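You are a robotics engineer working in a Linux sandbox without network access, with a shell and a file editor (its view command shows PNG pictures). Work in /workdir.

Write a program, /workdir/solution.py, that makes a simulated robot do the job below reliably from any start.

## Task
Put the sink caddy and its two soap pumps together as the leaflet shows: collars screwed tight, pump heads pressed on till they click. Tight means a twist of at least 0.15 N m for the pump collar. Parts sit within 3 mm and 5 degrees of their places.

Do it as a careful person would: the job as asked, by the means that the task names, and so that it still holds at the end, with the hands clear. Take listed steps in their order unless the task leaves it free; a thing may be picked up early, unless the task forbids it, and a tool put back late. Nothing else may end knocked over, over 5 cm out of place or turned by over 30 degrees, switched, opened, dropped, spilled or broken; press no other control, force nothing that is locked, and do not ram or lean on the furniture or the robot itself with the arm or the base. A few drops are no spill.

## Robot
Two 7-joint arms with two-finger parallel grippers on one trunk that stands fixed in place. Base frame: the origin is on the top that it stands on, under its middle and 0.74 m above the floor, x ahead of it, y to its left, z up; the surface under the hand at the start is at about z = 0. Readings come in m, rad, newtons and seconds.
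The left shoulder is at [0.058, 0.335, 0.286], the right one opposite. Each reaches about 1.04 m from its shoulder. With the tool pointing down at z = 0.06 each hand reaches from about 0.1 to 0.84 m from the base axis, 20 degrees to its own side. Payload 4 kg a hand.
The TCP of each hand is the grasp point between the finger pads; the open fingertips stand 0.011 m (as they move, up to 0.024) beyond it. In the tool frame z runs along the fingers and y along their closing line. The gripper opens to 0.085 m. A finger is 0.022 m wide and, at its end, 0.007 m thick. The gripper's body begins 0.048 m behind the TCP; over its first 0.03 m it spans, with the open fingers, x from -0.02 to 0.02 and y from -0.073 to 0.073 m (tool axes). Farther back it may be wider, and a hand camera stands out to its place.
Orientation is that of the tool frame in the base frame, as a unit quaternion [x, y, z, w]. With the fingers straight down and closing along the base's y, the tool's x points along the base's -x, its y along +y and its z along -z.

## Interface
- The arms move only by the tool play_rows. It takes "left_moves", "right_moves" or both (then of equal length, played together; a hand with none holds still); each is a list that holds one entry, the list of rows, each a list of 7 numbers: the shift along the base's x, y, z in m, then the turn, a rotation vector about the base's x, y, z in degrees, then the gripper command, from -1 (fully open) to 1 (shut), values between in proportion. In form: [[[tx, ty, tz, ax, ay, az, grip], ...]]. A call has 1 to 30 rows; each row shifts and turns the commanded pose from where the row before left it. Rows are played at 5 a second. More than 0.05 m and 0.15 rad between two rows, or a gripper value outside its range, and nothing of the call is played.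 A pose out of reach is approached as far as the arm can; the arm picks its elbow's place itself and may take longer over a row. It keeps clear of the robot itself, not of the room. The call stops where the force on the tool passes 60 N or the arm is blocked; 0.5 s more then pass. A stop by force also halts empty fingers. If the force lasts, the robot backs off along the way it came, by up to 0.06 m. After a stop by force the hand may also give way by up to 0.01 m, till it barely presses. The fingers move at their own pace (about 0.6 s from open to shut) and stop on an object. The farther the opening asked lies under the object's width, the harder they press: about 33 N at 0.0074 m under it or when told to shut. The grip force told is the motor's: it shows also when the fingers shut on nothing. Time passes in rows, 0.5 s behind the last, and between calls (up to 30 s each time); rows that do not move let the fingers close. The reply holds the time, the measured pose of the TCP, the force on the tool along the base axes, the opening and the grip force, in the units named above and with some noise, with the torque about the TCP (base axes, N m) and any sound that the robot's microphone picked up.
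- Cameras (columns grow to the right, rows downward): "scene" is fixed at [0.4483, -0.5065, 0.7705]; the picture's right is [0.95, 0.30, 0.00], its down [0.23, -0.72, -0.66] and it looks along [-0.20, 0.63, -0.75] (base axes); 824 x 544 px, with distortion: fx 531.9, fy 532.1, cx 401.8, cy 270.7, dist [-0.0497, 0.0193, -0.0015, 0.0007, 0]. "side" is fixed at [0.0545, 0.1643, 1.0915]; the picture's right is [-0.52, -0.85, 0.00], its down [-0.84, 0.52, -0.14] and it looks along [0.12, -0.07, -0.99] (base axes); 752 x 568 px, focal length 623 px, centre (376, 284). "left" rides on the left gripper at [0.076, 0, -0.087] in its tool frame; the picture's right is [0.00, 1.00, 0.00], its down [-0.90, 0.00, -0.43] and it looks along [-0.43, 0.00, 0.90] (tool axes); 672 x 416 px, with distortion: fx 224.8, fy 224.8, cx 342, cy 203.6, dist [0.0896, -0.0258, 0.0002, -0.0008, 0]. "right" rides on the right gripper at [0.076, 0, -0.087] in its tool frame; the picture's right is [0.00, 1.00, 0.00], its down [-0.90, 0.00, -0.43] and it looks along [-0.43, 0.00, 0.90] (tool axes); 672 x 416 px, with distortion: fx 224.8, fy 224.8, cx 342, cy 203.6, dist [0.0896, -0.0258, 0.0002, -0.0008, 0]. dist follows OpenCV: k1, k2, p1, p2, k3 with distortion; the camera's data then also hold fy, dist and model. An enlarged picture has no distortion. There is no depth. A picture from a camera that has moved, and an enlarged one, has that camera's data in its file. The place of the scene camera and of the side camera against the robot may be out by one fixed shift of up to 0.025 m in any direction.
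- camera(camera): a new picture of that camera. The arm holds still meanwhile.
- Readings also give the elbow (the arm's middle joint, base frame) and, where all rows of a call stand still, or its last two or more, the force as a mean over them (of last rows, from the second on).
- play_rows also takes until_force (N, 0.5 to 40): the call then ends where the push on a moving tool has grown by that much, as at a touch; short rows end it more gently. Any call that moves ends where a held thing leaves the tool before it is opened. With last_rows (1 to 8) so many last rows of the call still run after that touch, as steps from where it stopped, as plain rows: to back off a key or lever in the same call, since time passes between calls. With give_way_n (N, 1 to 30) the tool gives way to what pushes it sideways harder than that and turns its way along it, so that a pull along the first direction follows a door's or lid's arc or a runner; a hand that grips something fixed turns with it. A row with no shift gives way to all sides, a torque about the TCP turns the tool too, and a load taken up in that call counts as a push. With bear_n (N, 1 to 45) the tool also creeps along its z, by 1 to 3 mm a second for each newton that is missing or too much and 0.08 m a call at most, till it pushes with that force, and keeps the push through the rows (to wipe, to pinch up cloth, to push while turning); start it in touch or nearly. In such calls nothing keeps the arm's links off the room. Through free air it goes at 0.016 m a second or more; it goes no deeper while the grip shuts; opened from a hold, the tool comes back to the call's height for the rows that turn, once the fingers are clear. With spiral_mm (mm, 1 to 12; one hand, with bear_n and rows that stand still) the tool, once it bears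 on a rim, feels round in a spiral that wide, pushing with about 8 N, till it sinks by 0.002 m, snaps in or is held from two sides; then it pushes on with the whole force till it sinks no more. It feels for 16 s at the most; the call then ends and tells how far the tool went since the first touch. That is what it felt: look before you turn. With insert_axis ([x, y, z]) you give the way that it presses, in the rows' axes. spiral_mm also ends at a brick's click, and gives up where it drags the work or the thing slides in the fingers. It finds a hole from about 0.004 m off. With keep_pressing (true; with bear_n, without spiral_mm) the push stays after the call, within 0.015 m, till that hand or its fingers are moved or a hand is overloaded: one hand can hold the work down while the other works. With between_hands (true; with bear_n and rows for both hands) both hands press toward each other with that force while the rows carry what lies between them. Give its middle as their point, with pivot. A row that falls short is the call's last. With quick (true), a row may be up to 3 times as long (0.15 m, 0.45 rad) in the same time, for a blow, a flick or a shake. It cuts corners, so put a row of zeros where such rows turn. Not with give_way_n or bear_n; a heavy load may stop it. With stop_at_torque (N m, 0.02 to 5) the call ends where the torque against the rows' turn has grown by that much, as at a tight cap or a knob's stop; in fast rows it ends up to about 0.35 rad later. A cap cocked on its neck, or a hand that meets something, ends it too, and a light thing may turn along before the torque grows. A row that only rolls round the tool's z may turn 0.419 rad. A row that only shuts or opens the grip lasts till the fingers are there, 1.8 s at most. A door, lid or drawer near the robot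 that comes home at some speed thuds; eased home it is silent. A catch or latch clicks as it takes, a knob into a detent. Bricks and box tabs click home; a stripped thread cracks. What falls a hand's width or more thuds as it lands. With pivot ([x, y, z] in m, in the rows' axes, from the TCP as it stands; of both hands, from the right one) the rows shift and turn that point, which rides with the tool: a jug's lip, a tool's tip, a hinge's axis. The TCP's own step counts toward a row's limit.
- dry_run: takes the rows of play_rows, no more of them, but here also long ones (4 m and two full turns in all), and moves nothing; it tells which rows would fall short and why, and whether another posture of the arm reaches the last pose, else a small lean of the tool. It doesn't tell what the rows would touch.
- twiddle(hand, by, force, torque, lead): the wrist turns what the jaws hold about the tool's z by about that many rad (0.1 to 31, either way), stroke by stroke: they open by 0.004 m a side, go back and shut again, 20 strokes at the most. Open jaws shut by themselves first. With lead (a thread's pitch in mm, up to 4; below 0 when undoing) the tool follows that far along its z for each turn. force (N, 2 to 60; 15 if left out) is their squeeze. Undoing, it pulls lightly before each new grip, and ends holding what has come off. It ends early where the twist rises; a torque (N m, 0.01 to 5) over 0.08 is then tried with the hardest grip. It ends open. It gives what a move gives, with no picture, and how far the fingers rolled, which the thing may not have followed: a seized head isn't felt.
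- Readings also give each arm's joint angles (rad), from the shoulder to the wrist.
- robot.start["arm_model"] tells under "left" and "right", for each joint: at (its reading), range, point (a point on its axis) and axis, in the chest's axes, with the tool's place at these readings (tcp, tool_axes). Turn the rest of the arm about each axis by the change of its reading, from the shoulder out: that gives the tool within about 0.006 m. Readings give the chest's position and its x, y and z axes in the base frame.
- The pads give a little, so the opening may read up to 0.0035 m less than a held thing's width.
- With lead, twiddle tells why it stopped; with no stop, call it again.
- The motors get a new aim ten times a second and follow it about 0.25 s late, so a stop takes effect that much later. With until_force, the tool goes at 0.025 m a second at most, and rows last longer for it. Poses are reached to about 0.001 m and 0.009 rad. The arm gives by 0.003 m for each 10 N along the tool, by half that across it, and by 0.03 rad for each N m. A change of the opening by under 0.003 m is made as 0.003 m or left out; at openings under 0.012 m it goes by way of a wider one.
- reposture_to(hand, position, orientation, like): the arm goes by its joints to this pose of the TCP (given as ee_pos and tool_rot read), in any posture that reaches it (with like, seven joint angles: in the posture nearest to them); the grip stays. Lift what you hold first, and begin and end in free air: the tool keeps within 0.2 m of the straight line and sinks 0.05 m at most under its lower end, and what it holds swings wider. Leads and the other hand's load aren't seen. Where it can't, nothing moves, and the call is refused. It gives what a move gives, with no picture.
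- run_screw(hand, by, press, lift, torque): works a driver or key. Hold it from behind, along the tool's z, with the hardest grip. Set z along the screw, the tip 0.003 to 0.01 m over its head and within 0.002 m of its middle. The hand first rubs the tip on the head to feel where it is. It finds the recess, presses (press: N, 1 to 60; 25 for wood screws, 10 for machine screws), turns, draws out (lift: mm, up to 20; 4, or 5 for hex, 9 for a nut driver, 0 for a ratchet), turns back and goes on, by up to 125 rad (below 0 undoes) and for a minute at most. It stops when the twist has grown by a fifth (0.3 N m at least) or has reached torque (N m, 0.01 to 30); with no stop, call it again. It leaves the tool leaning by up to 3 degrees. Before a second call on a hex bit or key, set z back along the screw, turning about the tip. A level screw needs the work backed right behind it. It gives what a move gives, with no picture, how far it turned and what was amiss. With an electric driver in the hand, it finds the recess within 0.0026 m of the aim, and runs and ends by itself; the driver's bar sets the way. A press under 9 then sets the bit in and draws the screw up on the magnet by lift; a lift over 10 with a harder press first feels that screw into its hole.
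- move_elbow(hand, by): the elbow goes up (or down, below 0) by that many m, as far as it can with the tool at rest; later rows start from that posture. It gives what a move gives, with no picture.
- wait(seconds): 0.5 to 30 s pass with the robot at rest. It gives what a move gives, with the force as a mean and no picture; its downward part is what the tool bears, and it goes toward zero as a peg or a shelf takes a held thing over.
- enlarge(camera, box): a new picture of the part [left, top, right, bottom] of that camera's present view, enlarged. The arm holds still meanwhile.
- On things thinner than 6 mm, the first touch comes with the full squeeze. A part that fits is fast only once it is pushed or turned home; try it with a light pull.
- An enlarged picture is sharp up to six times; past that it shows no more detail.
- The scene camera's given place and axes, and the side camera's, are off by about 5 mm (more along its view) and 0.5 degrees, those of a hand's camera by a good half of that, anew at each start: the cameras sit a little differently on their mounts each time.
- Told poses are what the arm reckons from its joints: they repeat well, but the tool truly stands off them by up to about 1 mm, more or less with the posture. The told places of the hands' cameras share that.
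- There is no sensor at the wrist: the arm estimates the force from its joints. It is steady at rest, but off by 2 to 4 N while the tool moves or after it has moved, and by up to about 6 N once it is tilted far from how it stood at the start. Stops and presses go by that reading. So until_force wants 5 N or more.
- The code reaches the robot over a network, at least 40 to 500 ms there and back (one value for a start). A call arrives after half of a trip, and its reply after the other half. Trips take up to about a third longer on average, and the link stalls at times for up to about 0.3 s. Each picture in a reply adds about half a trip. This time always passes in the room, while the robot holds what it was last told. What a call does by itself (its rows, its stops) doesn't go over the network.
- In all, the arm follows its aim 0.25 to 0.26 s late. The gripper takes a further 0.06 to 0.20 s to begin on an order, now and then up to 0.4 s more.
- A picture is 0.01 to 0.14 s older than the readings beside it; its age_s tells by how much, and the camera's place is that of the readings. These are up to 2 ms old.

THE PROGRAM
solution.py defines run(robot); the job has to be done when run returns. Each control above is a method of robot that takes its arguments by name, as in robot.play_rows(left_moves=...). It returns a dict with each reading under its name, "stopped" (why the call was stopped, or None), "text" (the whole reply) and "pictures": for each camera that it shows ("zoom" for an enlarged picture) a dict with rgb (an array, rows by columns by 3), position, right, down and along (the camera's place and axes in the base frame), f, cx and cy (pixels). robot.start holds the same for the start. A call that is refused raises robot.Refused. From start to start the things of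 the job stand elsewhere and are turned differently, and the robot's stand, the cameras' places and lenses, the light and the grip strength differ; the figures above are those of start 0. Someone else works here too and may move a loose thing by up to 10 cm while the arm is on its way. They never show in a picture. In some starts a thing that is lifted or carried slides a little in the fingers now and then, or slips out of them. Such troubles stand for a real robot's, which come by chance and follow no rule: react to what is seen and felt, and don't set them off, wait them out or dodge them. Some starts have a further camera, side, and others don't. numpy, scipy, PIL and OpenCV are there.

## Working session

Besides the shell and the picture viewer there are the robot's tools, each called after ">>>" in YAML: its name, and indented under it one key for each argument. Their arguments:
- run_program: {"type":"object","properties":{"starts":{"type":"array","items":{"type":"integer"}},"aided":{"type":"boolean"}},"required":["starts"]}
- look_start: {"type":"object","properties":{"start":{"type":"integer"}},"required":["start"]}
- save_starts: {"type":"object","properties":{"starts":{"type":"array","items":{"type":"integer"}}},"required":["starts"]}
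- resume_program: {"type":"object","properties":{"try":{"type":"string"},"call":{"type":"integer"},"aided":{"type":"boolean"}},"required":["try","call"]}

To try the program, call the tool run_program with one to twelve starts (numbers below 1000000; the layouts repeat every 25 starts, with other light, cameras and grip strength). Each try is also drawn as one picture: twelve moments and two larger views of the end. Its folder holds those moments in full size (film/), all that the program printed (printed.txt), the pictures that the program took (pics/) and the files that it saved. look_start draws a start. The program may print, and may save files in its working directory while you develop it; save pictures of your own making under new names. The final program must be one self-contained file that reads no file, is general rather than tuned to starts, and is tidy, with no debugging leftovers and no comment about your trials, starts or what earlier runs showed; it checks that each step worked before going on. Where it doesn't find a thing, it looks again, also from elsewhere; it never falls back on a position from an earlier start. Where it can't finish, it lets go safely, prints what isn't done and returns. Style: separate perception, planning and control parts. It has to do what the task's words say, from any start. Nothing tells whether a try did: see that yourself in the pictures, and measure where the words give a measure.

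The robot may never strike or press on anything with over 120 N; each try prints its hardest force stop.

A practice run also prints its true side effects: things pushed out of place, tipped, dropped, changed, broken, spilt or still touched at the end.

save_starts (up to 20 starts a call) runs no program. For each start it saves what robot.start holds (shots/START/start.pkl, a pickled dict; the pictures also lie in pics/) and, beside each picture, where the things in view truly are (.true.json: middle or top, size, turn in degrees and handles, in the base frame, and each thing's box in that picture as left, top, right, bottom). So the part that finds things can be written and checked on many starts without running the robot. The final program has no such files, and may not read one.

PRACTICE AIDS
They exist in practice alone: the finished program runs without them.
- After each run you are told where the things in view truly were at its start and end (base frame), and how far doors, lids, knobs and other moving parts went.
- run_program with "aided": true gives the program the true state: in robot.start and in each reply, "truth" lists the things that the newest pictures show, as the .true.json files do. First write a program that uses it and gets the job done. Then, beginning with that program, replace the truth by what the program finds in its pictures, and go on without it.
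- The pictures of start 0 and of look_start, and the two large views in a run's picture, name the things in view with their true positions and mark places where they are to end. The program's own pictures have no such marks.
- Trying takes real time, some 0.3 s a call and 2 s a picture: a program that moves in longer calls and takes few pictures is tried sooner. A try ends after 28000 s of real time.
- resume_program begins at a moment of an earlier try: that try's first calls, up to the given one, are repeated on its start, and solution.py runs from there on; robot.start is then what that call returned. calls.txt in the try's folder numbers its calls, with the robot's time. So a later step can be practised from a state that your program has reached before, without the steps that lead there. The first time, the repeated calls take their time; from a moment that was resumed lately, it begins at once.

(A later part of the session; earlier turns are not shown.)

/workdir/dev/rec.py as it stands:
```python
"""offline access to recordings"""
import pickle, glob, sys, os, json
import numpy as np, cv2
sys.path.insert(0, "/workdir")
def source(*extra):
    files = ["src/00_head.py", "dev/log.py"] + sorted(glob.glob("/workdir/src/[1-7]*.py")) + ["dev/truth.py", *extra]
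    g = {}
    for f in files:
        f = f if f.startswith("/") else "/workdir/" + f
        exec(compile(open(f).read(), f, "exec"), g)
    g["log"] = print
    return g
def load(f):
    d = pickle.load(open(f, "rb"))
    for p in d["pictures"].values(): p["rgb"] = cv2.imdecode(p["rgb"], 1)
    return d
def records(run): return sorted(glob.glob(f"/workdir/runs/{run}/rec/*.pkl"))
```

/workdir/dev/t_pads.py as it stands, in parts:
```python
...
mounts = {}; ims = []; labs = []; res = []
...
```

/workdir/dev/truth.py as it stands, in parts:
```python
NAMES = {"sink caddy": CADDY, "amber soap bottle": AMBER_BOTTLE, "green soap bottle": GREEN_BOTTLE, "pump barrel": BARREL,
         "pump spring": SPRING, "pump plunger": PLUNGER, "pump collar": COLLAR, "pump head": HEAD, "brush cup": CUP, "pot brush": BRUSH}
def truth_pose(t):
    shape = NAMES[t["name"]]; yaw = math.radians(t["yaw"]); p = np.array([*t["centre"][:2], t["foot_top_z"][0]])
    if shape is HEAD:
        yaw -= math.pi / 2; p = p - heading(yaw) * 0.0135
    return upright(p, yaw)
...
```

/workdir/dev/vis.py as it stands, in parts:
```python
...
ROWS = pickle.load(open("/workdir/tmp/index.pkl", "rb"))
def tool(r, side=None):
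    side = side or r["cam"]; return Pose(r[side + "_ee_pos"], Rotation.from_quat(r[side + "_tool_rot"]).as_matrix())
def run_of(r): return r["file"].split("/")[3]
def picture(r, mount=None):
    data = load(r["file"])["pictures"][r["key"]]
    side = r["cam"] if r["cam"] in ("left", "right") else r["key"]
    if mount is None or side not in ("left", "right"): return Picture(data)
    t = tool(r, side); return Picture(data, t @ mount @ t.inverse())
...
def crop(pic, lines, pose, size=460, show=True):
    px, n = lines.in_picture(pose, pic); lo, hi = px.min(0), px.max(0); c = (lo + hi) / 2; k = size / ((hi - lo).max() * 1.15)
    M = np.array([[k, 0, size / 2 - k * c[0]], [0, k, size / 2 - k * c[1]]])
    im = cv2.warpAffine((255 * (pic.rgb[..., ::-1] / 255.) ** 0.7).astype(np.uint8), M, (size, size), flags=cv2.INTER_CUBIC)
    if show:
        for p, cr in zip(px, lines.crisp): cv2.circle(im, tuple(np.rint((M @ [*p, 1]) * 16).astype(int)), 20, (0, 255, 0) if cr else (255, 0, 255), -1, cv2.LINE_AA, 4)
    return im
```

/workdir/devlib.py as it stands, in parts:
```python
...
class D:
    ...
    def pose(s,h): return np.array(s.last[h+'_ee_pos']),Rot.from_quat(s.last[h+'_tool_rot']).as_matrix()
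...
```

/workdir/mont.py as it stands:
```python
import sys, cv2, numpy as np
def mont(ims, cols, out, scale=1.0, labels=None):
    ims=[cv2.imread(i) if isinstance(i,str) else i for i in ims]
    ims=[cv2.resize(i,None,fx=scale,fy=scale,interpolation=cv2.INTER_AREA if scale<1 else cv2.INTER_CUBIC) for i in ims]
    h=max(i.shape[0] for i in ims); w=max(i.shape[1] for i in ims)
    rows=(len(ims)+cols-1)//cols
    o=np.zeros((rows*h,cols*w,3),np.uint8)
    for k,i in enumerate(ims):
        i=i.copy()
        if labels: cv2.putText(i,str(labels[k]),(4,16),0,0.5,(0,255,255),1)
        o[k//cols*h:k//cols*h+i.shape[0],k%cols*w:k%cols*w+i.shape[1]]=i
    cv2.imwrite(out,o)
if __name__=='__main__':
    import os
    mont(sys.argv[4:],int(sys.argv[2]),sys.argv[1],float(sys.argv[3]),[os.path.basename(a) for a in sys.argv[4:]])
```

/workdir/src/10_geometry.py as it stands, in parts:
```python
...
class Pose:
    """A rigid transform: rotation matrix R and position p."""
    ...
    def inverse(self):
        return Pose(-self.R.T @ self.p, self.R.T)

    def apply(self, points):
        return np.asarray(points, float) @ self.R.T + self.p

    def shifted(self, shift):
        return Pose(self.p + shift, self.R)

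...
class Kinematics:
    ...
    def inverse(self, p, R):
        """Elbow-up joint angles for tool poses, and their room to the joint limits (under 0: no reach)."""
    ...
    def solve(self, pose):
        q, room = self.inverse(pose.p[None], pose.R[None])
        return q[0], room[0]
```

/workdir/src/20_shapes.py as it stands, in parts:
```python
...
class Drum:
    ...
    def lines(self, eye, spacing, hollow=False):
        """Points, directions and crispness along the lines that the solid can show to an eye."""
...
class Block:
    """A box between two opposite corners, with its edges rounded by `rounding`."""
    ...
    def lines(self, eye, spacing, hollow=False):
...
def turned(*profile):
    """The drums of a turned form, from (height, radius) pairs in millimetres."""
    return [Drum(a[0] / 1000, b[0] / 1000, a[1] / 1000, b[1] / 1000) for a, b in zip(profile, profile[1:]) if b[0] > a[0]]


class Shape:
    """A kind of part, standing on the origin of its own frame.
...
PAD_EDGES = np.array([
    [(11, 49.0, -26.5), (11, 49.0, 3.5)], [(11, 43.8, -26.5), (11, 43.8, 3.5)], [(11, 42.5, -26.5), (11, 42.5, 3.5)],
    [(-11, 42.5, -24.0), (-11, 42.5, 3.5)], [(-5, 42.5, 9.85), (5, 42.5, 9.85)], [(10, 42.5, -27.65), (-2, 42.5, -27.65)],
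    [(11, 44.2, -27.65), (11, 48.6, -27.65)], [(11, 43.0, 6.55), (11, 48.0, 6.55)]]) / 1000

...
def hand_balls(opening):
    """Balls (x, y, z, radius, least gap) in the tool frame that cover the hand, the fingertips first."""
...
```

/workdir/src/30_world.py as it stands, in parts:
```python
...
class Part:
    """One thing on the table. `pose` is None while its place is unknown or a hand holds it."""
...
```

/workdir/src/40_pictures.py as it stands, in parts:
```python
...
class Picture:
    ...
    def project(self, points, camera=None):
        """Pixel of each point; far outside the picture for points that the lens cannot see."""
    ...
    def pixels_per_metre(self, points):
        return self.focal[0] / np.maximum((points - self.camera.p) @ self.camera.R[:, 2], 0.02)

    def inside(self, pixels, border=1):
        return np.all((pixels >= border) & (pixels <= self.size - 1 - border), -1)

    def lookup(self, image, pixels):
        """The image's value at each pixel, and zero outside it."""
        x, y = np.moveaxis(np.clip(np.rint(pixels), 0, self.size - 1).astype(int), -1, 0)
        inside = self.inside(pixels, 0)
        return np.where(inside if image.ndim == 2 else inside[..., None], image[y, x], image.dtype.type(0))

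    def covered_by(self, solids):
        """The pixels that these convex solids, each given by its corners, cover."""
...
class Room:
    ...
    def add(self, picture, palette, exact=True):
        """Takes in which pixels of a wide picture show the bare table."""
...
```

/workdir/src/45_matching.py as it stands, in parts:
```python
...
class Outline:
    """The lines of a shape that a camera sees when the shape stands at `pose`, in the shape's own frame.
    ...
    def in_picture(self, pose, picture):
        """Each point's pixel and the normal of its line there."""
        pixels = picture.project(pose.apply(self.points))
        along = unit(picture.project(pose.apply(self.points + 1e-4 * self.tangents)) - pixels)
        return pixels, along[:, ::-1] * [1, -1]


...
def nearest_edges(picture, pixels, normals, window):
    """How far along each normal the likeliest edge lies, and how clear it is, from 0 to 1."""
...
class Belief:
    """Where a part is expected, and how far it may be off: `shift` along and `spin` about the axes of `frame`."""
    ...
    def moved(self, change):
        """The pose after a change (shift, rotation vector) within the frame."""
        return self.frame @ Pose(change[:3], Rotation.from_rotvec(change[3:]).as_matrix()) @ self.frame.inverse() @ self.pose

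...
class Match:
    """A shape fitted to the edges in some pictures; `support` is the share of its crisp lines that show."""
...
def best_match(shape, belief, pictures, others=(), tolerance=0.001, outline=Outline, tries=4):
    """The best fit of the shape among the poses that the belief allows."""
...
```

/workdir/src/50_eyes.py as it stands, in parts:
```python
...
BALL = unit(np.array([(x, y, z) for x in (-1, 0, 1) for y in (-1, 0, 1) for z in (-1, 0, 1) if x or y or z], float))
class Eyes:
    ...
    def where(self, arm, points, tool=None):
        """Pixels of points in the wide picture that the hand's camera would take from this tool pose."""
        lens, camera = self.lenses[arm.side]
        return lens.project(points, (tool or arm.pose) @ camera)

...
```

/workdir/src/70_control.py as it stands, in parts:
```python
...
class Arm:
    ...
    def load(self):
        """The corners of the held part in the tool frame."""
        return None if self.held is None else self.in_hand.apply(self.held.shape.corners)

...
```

View /workdir/tmp/m.png

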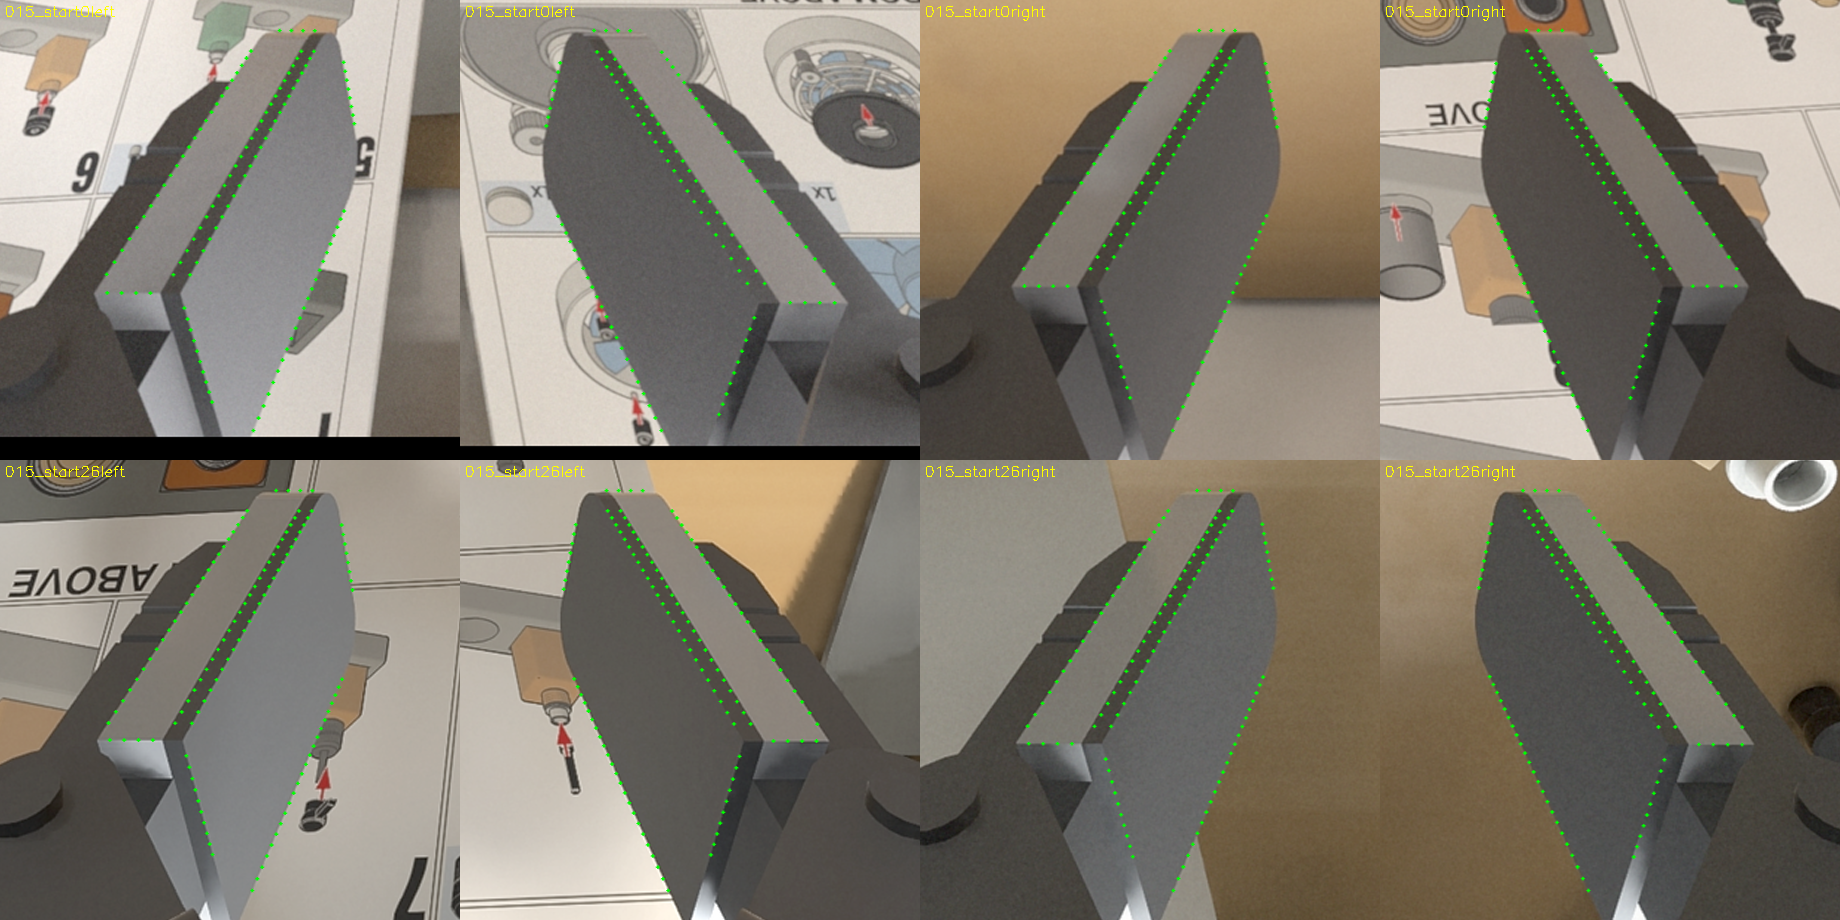

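```bash
cd /workdir && sed -i 's/\[(11, 43.8, -26.5), (11, 43.8, 3.5)\]/[(11, 44.0, -26.5), (11, 44.0, 3.5)]/; s/(11, 43.0, 6.55), (11, 48.0, 6.55)/(11, 43.0, 6.3), (11, 48.0, 6.3)/' src/20_shapes.py && cd dev && python3 t_pads.py | tail -4 && cat >> vis.py <<'EOF'
MOUNTS = {k: Pose(*v) for k, v in pickle.load(open("/workdir/tmp/mounts.pkl", "rb")).items()} if os.path.exists("/workdir/tmp/mounts.pkl") else {}
def calibrated(r):
    side = r["cam"] if r["cam"] in ("left", "right") else r["key"]
    pic = picture(r, MOUNTS[run_of(r), side]); t = tool(r, side); b = hand_balls(r[side + "_gripper_width"])
    b = b[(b[:, 3] < 0.021) & (b[:, 0] < 0.02)]
    pic.hidden = pic.covered_by([t.apply(c[:3] + c[3] * BALL) for c in b])
    return pic
def cases(name, tags=("near", "hover", "zoom"), held=False):
    """(row, truth) pairs in which the named thing is the subject and lies inside the picture"""
    out = []
    for r in ROWS:
        if r["key"] != "zoom" or not r["tag"].startswith(tags) or r["cam"] not in ("left", "right"): continue
        D = r["data"]; R = np.array([D["right"], D["down"], D["along"]])
        for t in r["truth"]:
            if t["name"] != name: continue
            q = R @ (np.array(t["centre"]) - D["position"]); uv = q[:2] / q[2] * D["f"] + [D["cx"], D["cy"]]; s = D["f"] / q[2]
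            inhand = np.linalg.norm(np.array(t["centre"]) - tool(r).p) < 0.06 and t["foot_top_z"][0] > 0.05
            if q[2] > 0 and (uv > 40).all() and (uv < [632, 376]).all() and inhand == held and t["tilt"] < 8: out.append((r, t, s))
    return out
def standing(pose, shape, slack=0.0015, yaw=1.5, tilt=0.3, dz=0.0007):
    return Belief(pose, Pose(pose.p), [slack, slack, dz], [tilt, tilt, yaw if shape.repeats else 1e-3])
def in_hand(pose, t, shape):
    return Belief(pose, Pose(pose.apply(shape.middle), t.R), [0.0012, 0.0006, 0.0012], [0.5, 1.5, 1.0 if shape.repeats else 0.5])
EOF
cat > t_over.py <<'EOF'
from vis import *
ims = []; labs = []
for spec in sys.argv[1].split(","):
    name, _, mode = spec.partition(":"); shape = NAMES[name]
    cs = cases(name, ("lifted", "carried", "back"), True) if mode == "h" else cases(name)
    el = lambda r, t: (lambda v: np.hypot(*v[:2]) / np.linalg.norm(v))(np.array(t["centre"]) - r["data"]["position"])
    cs.sort(key=lambda c: -c[2] ** 0.5 * el(*c[:2]) ** (2 if mode != "n" else 0)); seen = set()
    for r, t, s in cs:
        if run_of(r) in seen: continue
        pic = calibrated(r); pose = truth_pose(t)
        if mode == "h": pic.hidden[:] = False
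        elif pic.lookup(pic.hidden, pic.project(pose.apply(shape.corners))).mean() > 0.1: continue
        if pic.inside(pic.project(pose.apply(shape.corners))).mean() < 0.8: continue
        seen.add(run_of(r))
        m = Match(shape, in_hand(pose, tool(r), shape) if mode == "h" else standing(pose, shape, 0.0007), [pic], window=0.0012)
        if not m.views: continue
        ims.append(crop(pic, m.views[0][1], m.pose, 600)); labs.append("%s %.2f %s" % (r["file"][23:], m.support, ((m.pose.p - pose.p) * 1000).round(1)))
        if len(seen) == 3: break
mont(ims, 3, "/workdir/tmp/m.png", 1, labs)
EOF
python3 t_over.py "pot brush,pump head:h"
```

```text
[[-0.19 -0.06  0.28 -0.08 -0.31 -0.23 -0.22 -0.22]
 [-0.2  -0.    0.37 -0.05 -0.25 -0.17 -0.25 -0.32]]
[[0.12 0.07 0.09 0.14 0.2  0.12 0.12 0.64]
 [0.14 0.08 0.11 0.14 0.15 0.2  0.17 0.76]]
```

View /workdir/tmp/m.png

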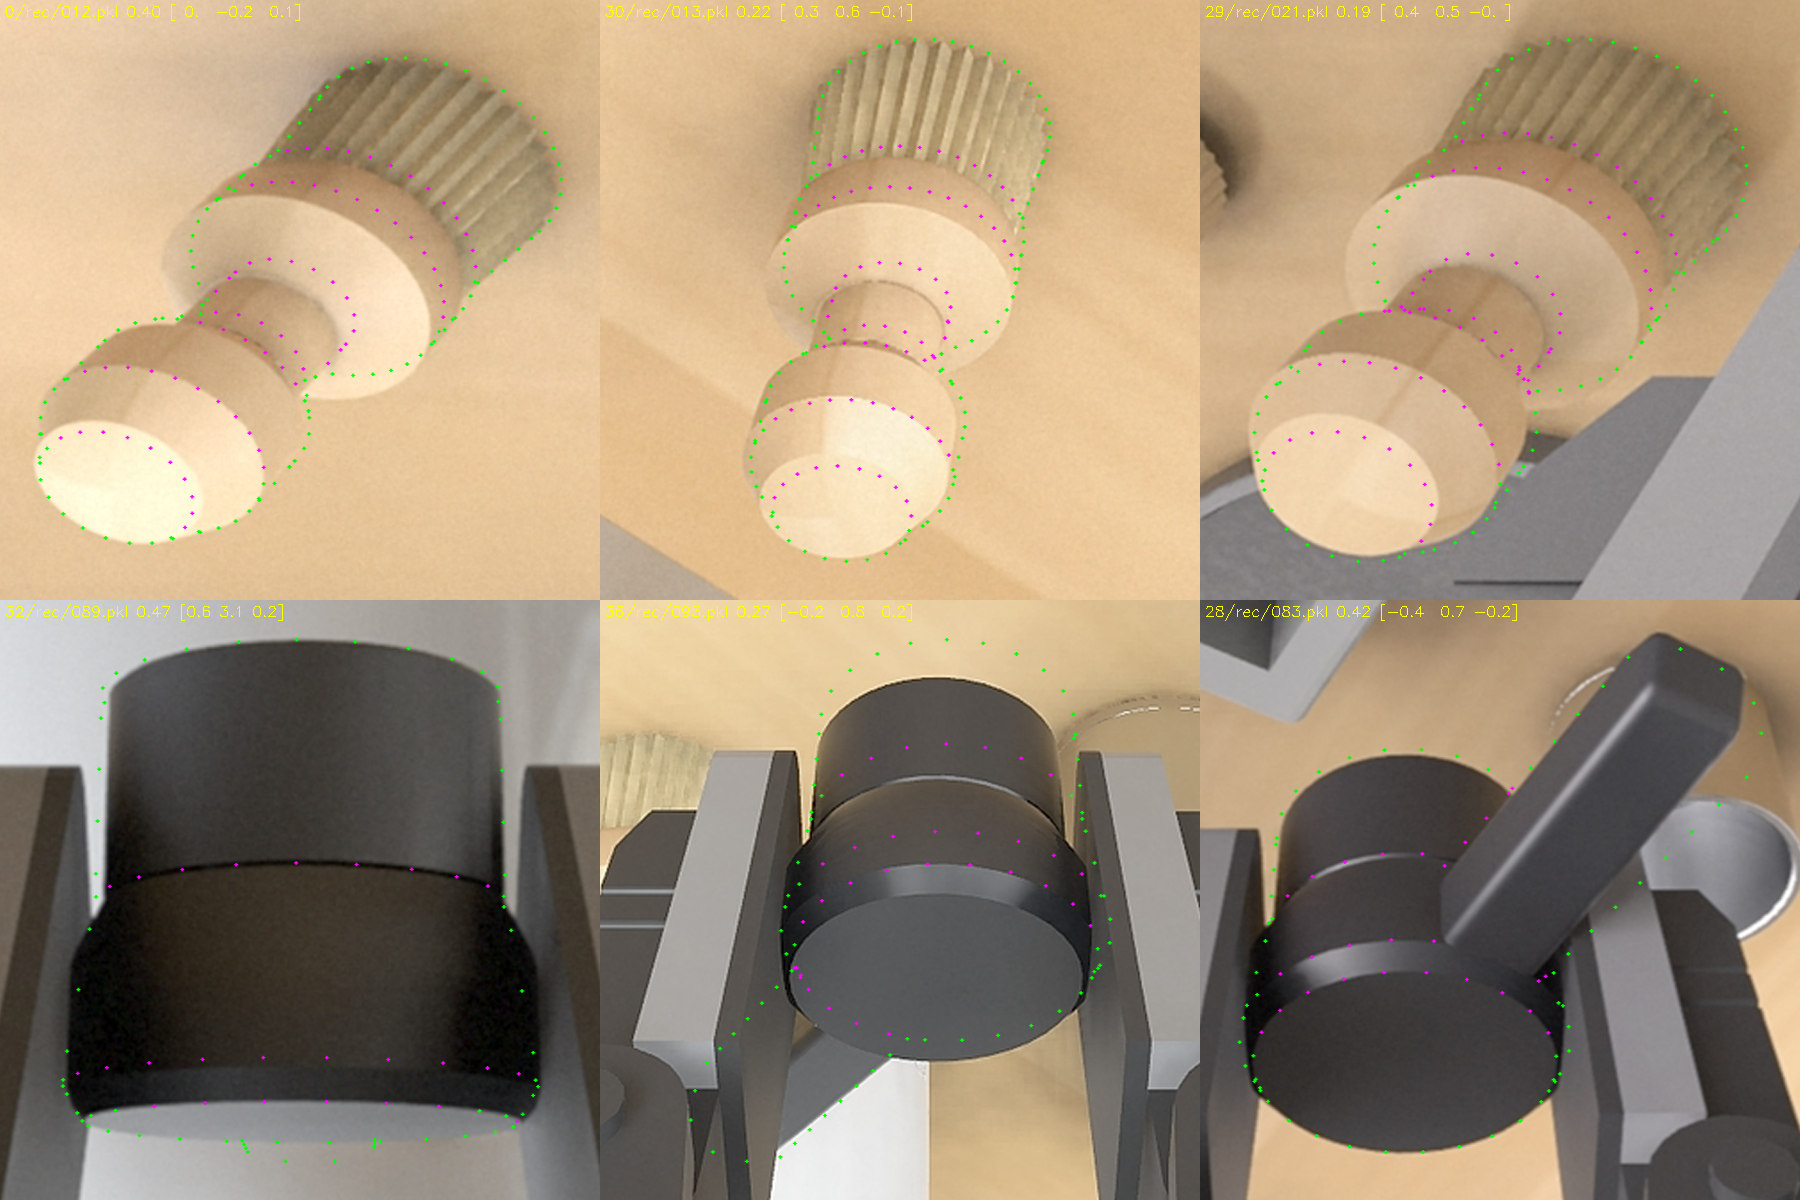

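```bash
cd /workdir/dev && python3 t_over.py "pump barrel:h,pump plunger:h,pump collar:h" && python3 -c "
import cv2; im=cv2.imread('/workdir/tmp/m.png'); cv2.imwrite('/workdir/tmp/m.png',cv2.resize(im,None,fx=0.85,fy=0.85,interpolation=cv2.INTER_AREA))"
```

```text
(no output)
```

View /workdir/tmp/m.png

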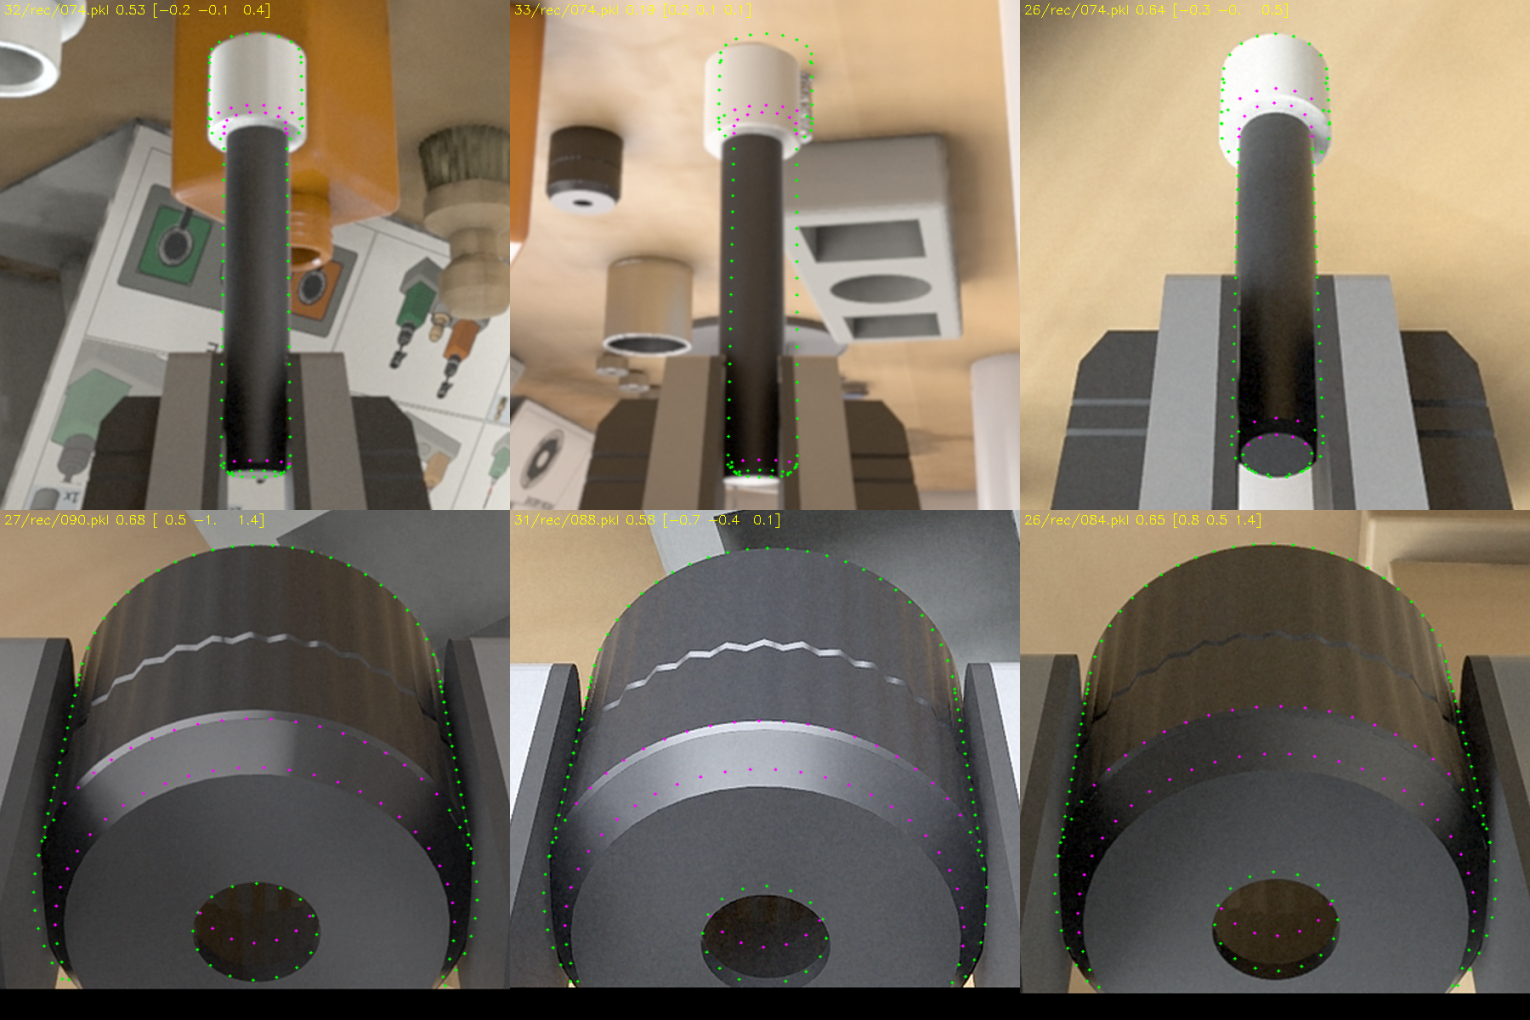

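```bash
cd /workdir/dev && cat > t_dims.py <<'EOF'
from vis import *
import time
def B(lo, hi, r=0): return Block(np.array(lo) / 1000, np.array(hi) / 1000, r / 1000)
SPECS = {
 "pump plunger": (dict(r0=5.6, z0=0.6, r1=6.2, z1=11.6, r2=5.6, z2=12.4, rs=3.85, z3=53, rt=3.0, h=54),
    lambda p: Shape("plunger", {"white": turned((0, p.r0), (p.z0, p.r1), (p.z1, p.r1), (p.z2, p.r2)), "black": turned((p.z2, p.rs), (p.z3, p.rs), (p.h, p.rt))}), ["z0", "z1"]),
 "pump collar": (dict(r0=16.4, z1=16, r1=16.0, z2=27, r2=13.6, h=30, rh=4.6, zh=28),
    lambda p: Shape("collar", {"black": turned((0, p.r0), (p.z1, p.r0), (p.z1, p.r1), (p.z2, p.r1), (p.h, p.r2))}, turned((0, 14), (p.zh, 14), (p.zh, p.rh), (p.h, p.rh))), ["zh", "z1"]),
 "pump head": (dict(r0=11, z1=12, z2=15, r1=13, z3=22.5, r2=11.8, h=24, w=3.8, s0=14.5, s1=22, x=40),
    lambda p: Shape("head", {"black": [*turned((0, p.r0), (p.z1, p.r0), (p.z2, p.r1), (p.z3, p.r1), (p.h, p.r2)), B((8, -p.w, p.s0), (p.x, p.w, p.s1), 1.2)]}, repeats=1), []),
 "pump barrel": (dict(rt=2.5, z0=50, z1=55, r=9, f0=94, f1=96, rf=12.5, r2=9, h=107, rb=6.65),
    lambda p: Shape("barrel", {"white": turned((0, p.rt), (p.z0, p.rt), (p.z1, p.r), (p.f0, p.r), (p.f0, p.rf), (p.f1, p.rf), (p.f1, p.r2), (p.h, p.r2))}, turned((64, p.rb), (p.h, p.rb))), ["z0"]),
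 "pump spring": (dict(r=6, h=26, rb=5), lambda p: Shape("spring", {"steel": turned((0, p.r), (p.h, p.r))}, turned((0, p.rb), (p.h, p.rb))), []),
 "brush cup": (dict(r=26, h=48, rb=24, zb=3), lambda p: Shape("cup", {"mirror": turned((0, p.r), (p.h, p.r))}, turned((p.zb, p.rb), (p.h, p.rb))), []),
 "pot brush": (dict(r0=21, r1=18, z1=27, r2=20.5, z2=37, z3=43, r3=10.3, z4=55, z5=63, r5=16.2, z6=74, r6=12.5, h=80.5),
    lambda p: Shape("brush", {"straw": turned((0, p.r0), (p.z1, p.r1)), "wood": turned((p.z1, p.r2), (p.z2, p.r2), (p.z3, p.r3), (p.z4, p.r3), (p.z5, p.r5), (p.z6, p.r5), (p.h, p.r6))}), []),
 "green soap bottle": (dict(w=26, z=85, q=4, r=13, h=104, rb=10),
    lambda p: Shape("b", {"green": [B((-p.w, -p.w, 0), (p.w, p.w, p.z), p.q), *turned((p.z, p.r), (p.h, p.r))]}, turned((70, p.rb), (p.h, p.rb)), repeats=4), []),
 "sink caddy": (dict(l=116, w=40, h=36, q=5, px=77, pw=27.2, pl=27.2, zf=8, r=27.2),
    lambda p: Shape("c", {"grey": [B((-p.l, -p.w, 0), (p.l, p.w, p.h), p.q)]}, [B((x - p.pl, -p.pw, p.zf), (x + p.pl, p.pw, p.h)) for x in (-p.px, p.px)] + turned((p.zf, p.r), (p.h, p.r)), repeats=2), []),
}
SPECS["amber soap bottle"] = SPECS["green soap bottle"]
class P:
    def __init__(s, d): s.__dict__.update(d)
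def refine(name, n=44):
    par, build, fixed = SPECS[name]; par = dict(par); keys = [k for k in par if k not in fixed]; shape = build(P(par)); start = dict(par)
    rng = np.random.default_rng(0); items = []
    st = [c for c in cases(name, ("near", "hover", "zoom", "carried", "back", "lifted") if name == "sink caddy" else ("near", "hover", "zoom")) if c[2] > 1500]
    hd = cases(name, ("lifted",), True)
    rng.shuffle(st); rng.shuffle(hd); st.sort(key=lambda c: -c[2] * rng.uniform(0.3, 1))
    for (r, t, s), held in [(c, False) for c in st[:n]] + [(c, True) for c in hd[:n // 2]]:
        pic = calibrated(r); pose = truth_pose(t); others = []
        if held:
            pic.hidden[:] = False; T = tool(r); y = T.inverse().apply(pose.apply(shape.middle))[1]; pose = pose.shifted(-y * T.R[:, 1])
            b = Belief(pose, Pose(pose.apply(shape.middle), T.R), [0.0015, 0.0004, 0.0015], [0.4, 1.5, 1.5 if shape.repeats else 0.5])
        else:
            b = standing(pose, shape, 0.0009, tilt=1.0 if name in ("pump barrel", "pump plunger") else 0.2, dz=0.0006)
            if name in ("pump barrel", "pump plunger"): others = [Part(Shape("s", {"wood": turned((0, 30), ((58 if name == "pump barrel" else 10), 30))}), Pose(pose.p))]
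        m = best_match(shape, b, [pic], others, tolerance=0.001, tries=2)
        if m.views and m.views[0][1].crisp.sum() > 25: items.append([pic, b, m.change, others, r, held, m])
    for it, win in enumerate((0.0018, 0.0012, 0.0008, 0.0006, 0.0005, 0.0004, 0.0004)):
        shape = build(P(par)); H = np.eye(len(keys)) / 1.5 ** 2; g = np.array([(start[k] - par[k]) / 1.5 ** 2 for k in keys]); sups = []
        for item in items:
            pic, b, ch, others = item[:4]
            m = Match(shape, b, [pic], others, window=max(win, 0.001), change=ch); item[2] = m.change; item[6] = m
            if not m.views: continue
            sups.append(m.support); lines = Outline(shape, m.pose, pic, others); px, nr = lines.in_picture(m.pose, pic)
            dens = pic.pixels_per_metre(m.pose.p); reach = max(2.5, win * dens); miss, cl = nearest_edges(pic, px, nr, reach)
            eye = m.pose.inverse().apply(pic.camera.p); sp = max(shape.extent / 14, 4 / pic.pixels_per_metre(m.pose.apply(shape.middle)))
            J = []
            for k in keys:
                s2 = build(P({**par, k: par[k] + 0.002})); pts = np.concatenate([l[0] for so in s2.solids for l in so.lines(eye, sp)] + [l[0] for h in s2.hollows for l in h.lines(eye, sp, True)])
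                d, i = spatial.cKDTree(pts).query(lines.points); J.append(np.where(d < 3e-5, np.sum((pic.project(m.pose.apply(pts[i])) - px) * nr, 1) / 0.002, 0))
            Js = np.array(J).T; Jp = np.stack([np.sum((pic.project(b.moved(m.change + 1e-5 * a).apply(lines.points)) - px) * nr, 1) / 1e-5 for a in np.eye(6)], 1)
            w = cl * 25 / len(miss) / (0.3 + reach / 10) ** 2 / (1 + (miss / (reach / 2)) ** 2) ** 2; pr = np.diag(b.spread ** -2.0)
            A = np.linalg.inv((Jp.T * w) @ Jp + pr); C = (Js.T * w) @ Jp
            H += (Js.T * w) @ Js - C @ A @ C.T; g += (Js.T * w) @ miss - C @ A @ ((Jp.T * w) @ miss - pr @ m.change)
        d = np.linalg.solve(H, g)
        for k, x in zip(keys, d): par[k] += float(np.clip(x, -1, 1))
    print(name, len(items), "support", np.percentile(sups, [10, 50, 90]).round(2), " ".join("%s=%.2f" % kv for kv in par.items()))
    for held in (False, True):
        D = [np.r_[tool(it[4]).R.T @ (it[6].pose.p - it[1].pose.p)] * 1000 for it in items if it[5] == held]
        if D: print("   held" if held else "   static", len(D), "tool-frame offset median", np.median(D, 0).round(2), "std", np.std(D, 0).round(2))
    el = lambda it: (lambda v: np.hypot(*v[:2]) / np.linalg.norm(v) * it[0].pixels_per_metre(it[6].pose.p) ** 0.5)(it[6].pose.p - it[0].camera.p)
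    items = sorted([i for i in items if i[6].views], key=el)
    return [(crop(it[0], it[6].views[0][1], it[6].pose, 450), "%s %.2f" % (it[4]["file"][23:], it[6].support)) for it in (items[-1], items[-4], items[len(items) // 2], items[len(items) // 4])]
if __name__ == "__main__":
    out = [x for name in sys.argv[2].split(",") for x in refine(name)]
    mont([o[0] for o in out], 4, sys.argv[1], 1, [o[1] for o in out])
EOF
export OMP_NUM_THREADS=1; (time python3 t_dims.py ../tmp/m1.png "pump plunger,pump collar,pump head,pump barrel,pump spring") > ../tmp/o1 2>&1 & (time python3 t_dims.py ../tmp/m2.png "brush cup,pot brush,green soap bottle,amber soap bottle,sink caddy") > ../tmp/o2 2>&1; wait; cat ../tmp/o1 ../tmp/o2
```

```text
pump plunger 63 support [0.45 0.82 0.92] r0=5.99 z0=0.60 r1=6.19 z1=11.60 r2=6.19 z2=11.71 rs=3.96 z3=53.48 rt=3.10 h=54.47
   static 43 tool-frame offset median [-0.56 -0.02 -0.15] std [0.72 1.32 0.25]
   held 20 tool-frame offset median [-0.68 -0.05 -0.18] std [0.8  1.03 0.5 ]
pump collar 61 support [0.71 0.81 0.88] r0=16.67 z1=16.00 r1=16.69 z2=26.05 r2=14.06 h=30.00 rh=4.65 zh=28.00
   static 44 tool-frame offset median [-0.7   0.1  -0.37] std [1.04 0.96 0.53]
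   held 17 tool-frame offset median [-0.92  0.14 -1.06] std [1.02 0.69 0.53]
pump head 63 support [0.64 0.77 0.85] r0=10.99 z1=11.40 z2=15.66 r1=13.03 z3=21.93 r2=11.55 h=23.56 w=3.88 s0=15.40 s1=22.14 x=39.88
   static 44 tool-frame offset median [-0.19  0.2  -0.1 ] std [1.09 1.15 0.35]
   held 19 tool-frame offset median [-0.85 -0.06 -0.66] std [1.08 0.82 0.57]
pump barrel 39 support [0.74 0.83 0.85] rt=2.50 z0=50.00 z1=55.00 r=8.83 f0=95.74 f1=97.19 rf=12.55 r2=9.04 h=107.42 rb=6.61
   static 39 tool-frame offset median [-0.23  0.33 -0.01] std [0.48 1.   0.23]
pump spring 63 support [0.51 0.68 0.76] r=5.75 h=25.31 rb=5.09
   static 44 tool-frame offset median [-0.5   0.05 -0.12] std [1.02 1.35 0.35]
   held 19 tool-frame offset median [-0.92 -0.06  0.38] std [1.46 0.79 1.53]

real	1m39.405s
user	1m37.655s
sys	0m0.648s
brush cup 42 support [0.71 0.81 0.85] r=26.11 h=47.18 rb=24.28 zb=1.81
   static 34 tool-frame offset median [-0.37  0.34 -0.26] std [1.24 0.9  0.47]
   held 8 tool-frame offset median [ 0.03 -0.12 -1.48] std [1.3  0.9  0.45]
pot brush 32 support [0.64 0.68 0.71] r0=21.43 r1=18.59 z1=28.10 r2=21.06 z2=37.16 z3=43.81 r3=10.80 z4=56.23 z5=63.29 r5=16.51 z6=72.29 r6=12.03 h=79.37
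   static 32 tool-frame offset median [-0.24  0.63 -0.19] std [1.25 1.38 0.34]
green soap bottle 41 support [0.64 0.77 0.88] w=26.29 z=85.89 q=5.01 r=13.07 h=103.75 rb=9.70
   static 32 tool-frame offset median [-0.38  0.48 -0.16] std [0.94 0.61 0.27]
   held 9 tool-frame offset median [-0.66  0.36 -0.59] std [1.14 0.36 0.53]
amber soap bottle 48 support [0.56 0.75 0.84] w=26.30 z=85.71 q=5.26 r=13.06 h=103.81 rb=9.69
   static 38 tool-frame offset median [-0.29  0.21 -0.13] std [0.85 0.68 0.33]
   held 10 tool-frame offset median [-0.54  0.14 -0.42] std [0.97 0.37 0.7 ]
sink caddy 12 support [0.49 0.71 0.91] l=115.90 w=40.00 h=36.24 q=4.10 px=76.04 pw=27.00 pl=26.89 zf=8.12 r=26.89
   static 12 tool-frame offset median [-0.53  0.07 -0.22] std [0.95 0.97 0.31]

real	0m54.019s
user	0m52.894s
sys	0m0.480s
```

```bash
cd /workdir && python3 -c "
import cv2,numpy as np
a=cv2.imread('tmp/m1.png'); b=cv2.imread('tmp/m2.png')
im=np.hstack([a[:,:900],b[:,:900]]); cv2.imwrite('tmp/m.png',cv2.resize(im,None,fx=0.8,fy=0.8,interpolation=cv2.INTER_AREA))"
```

```text
(no output)
```

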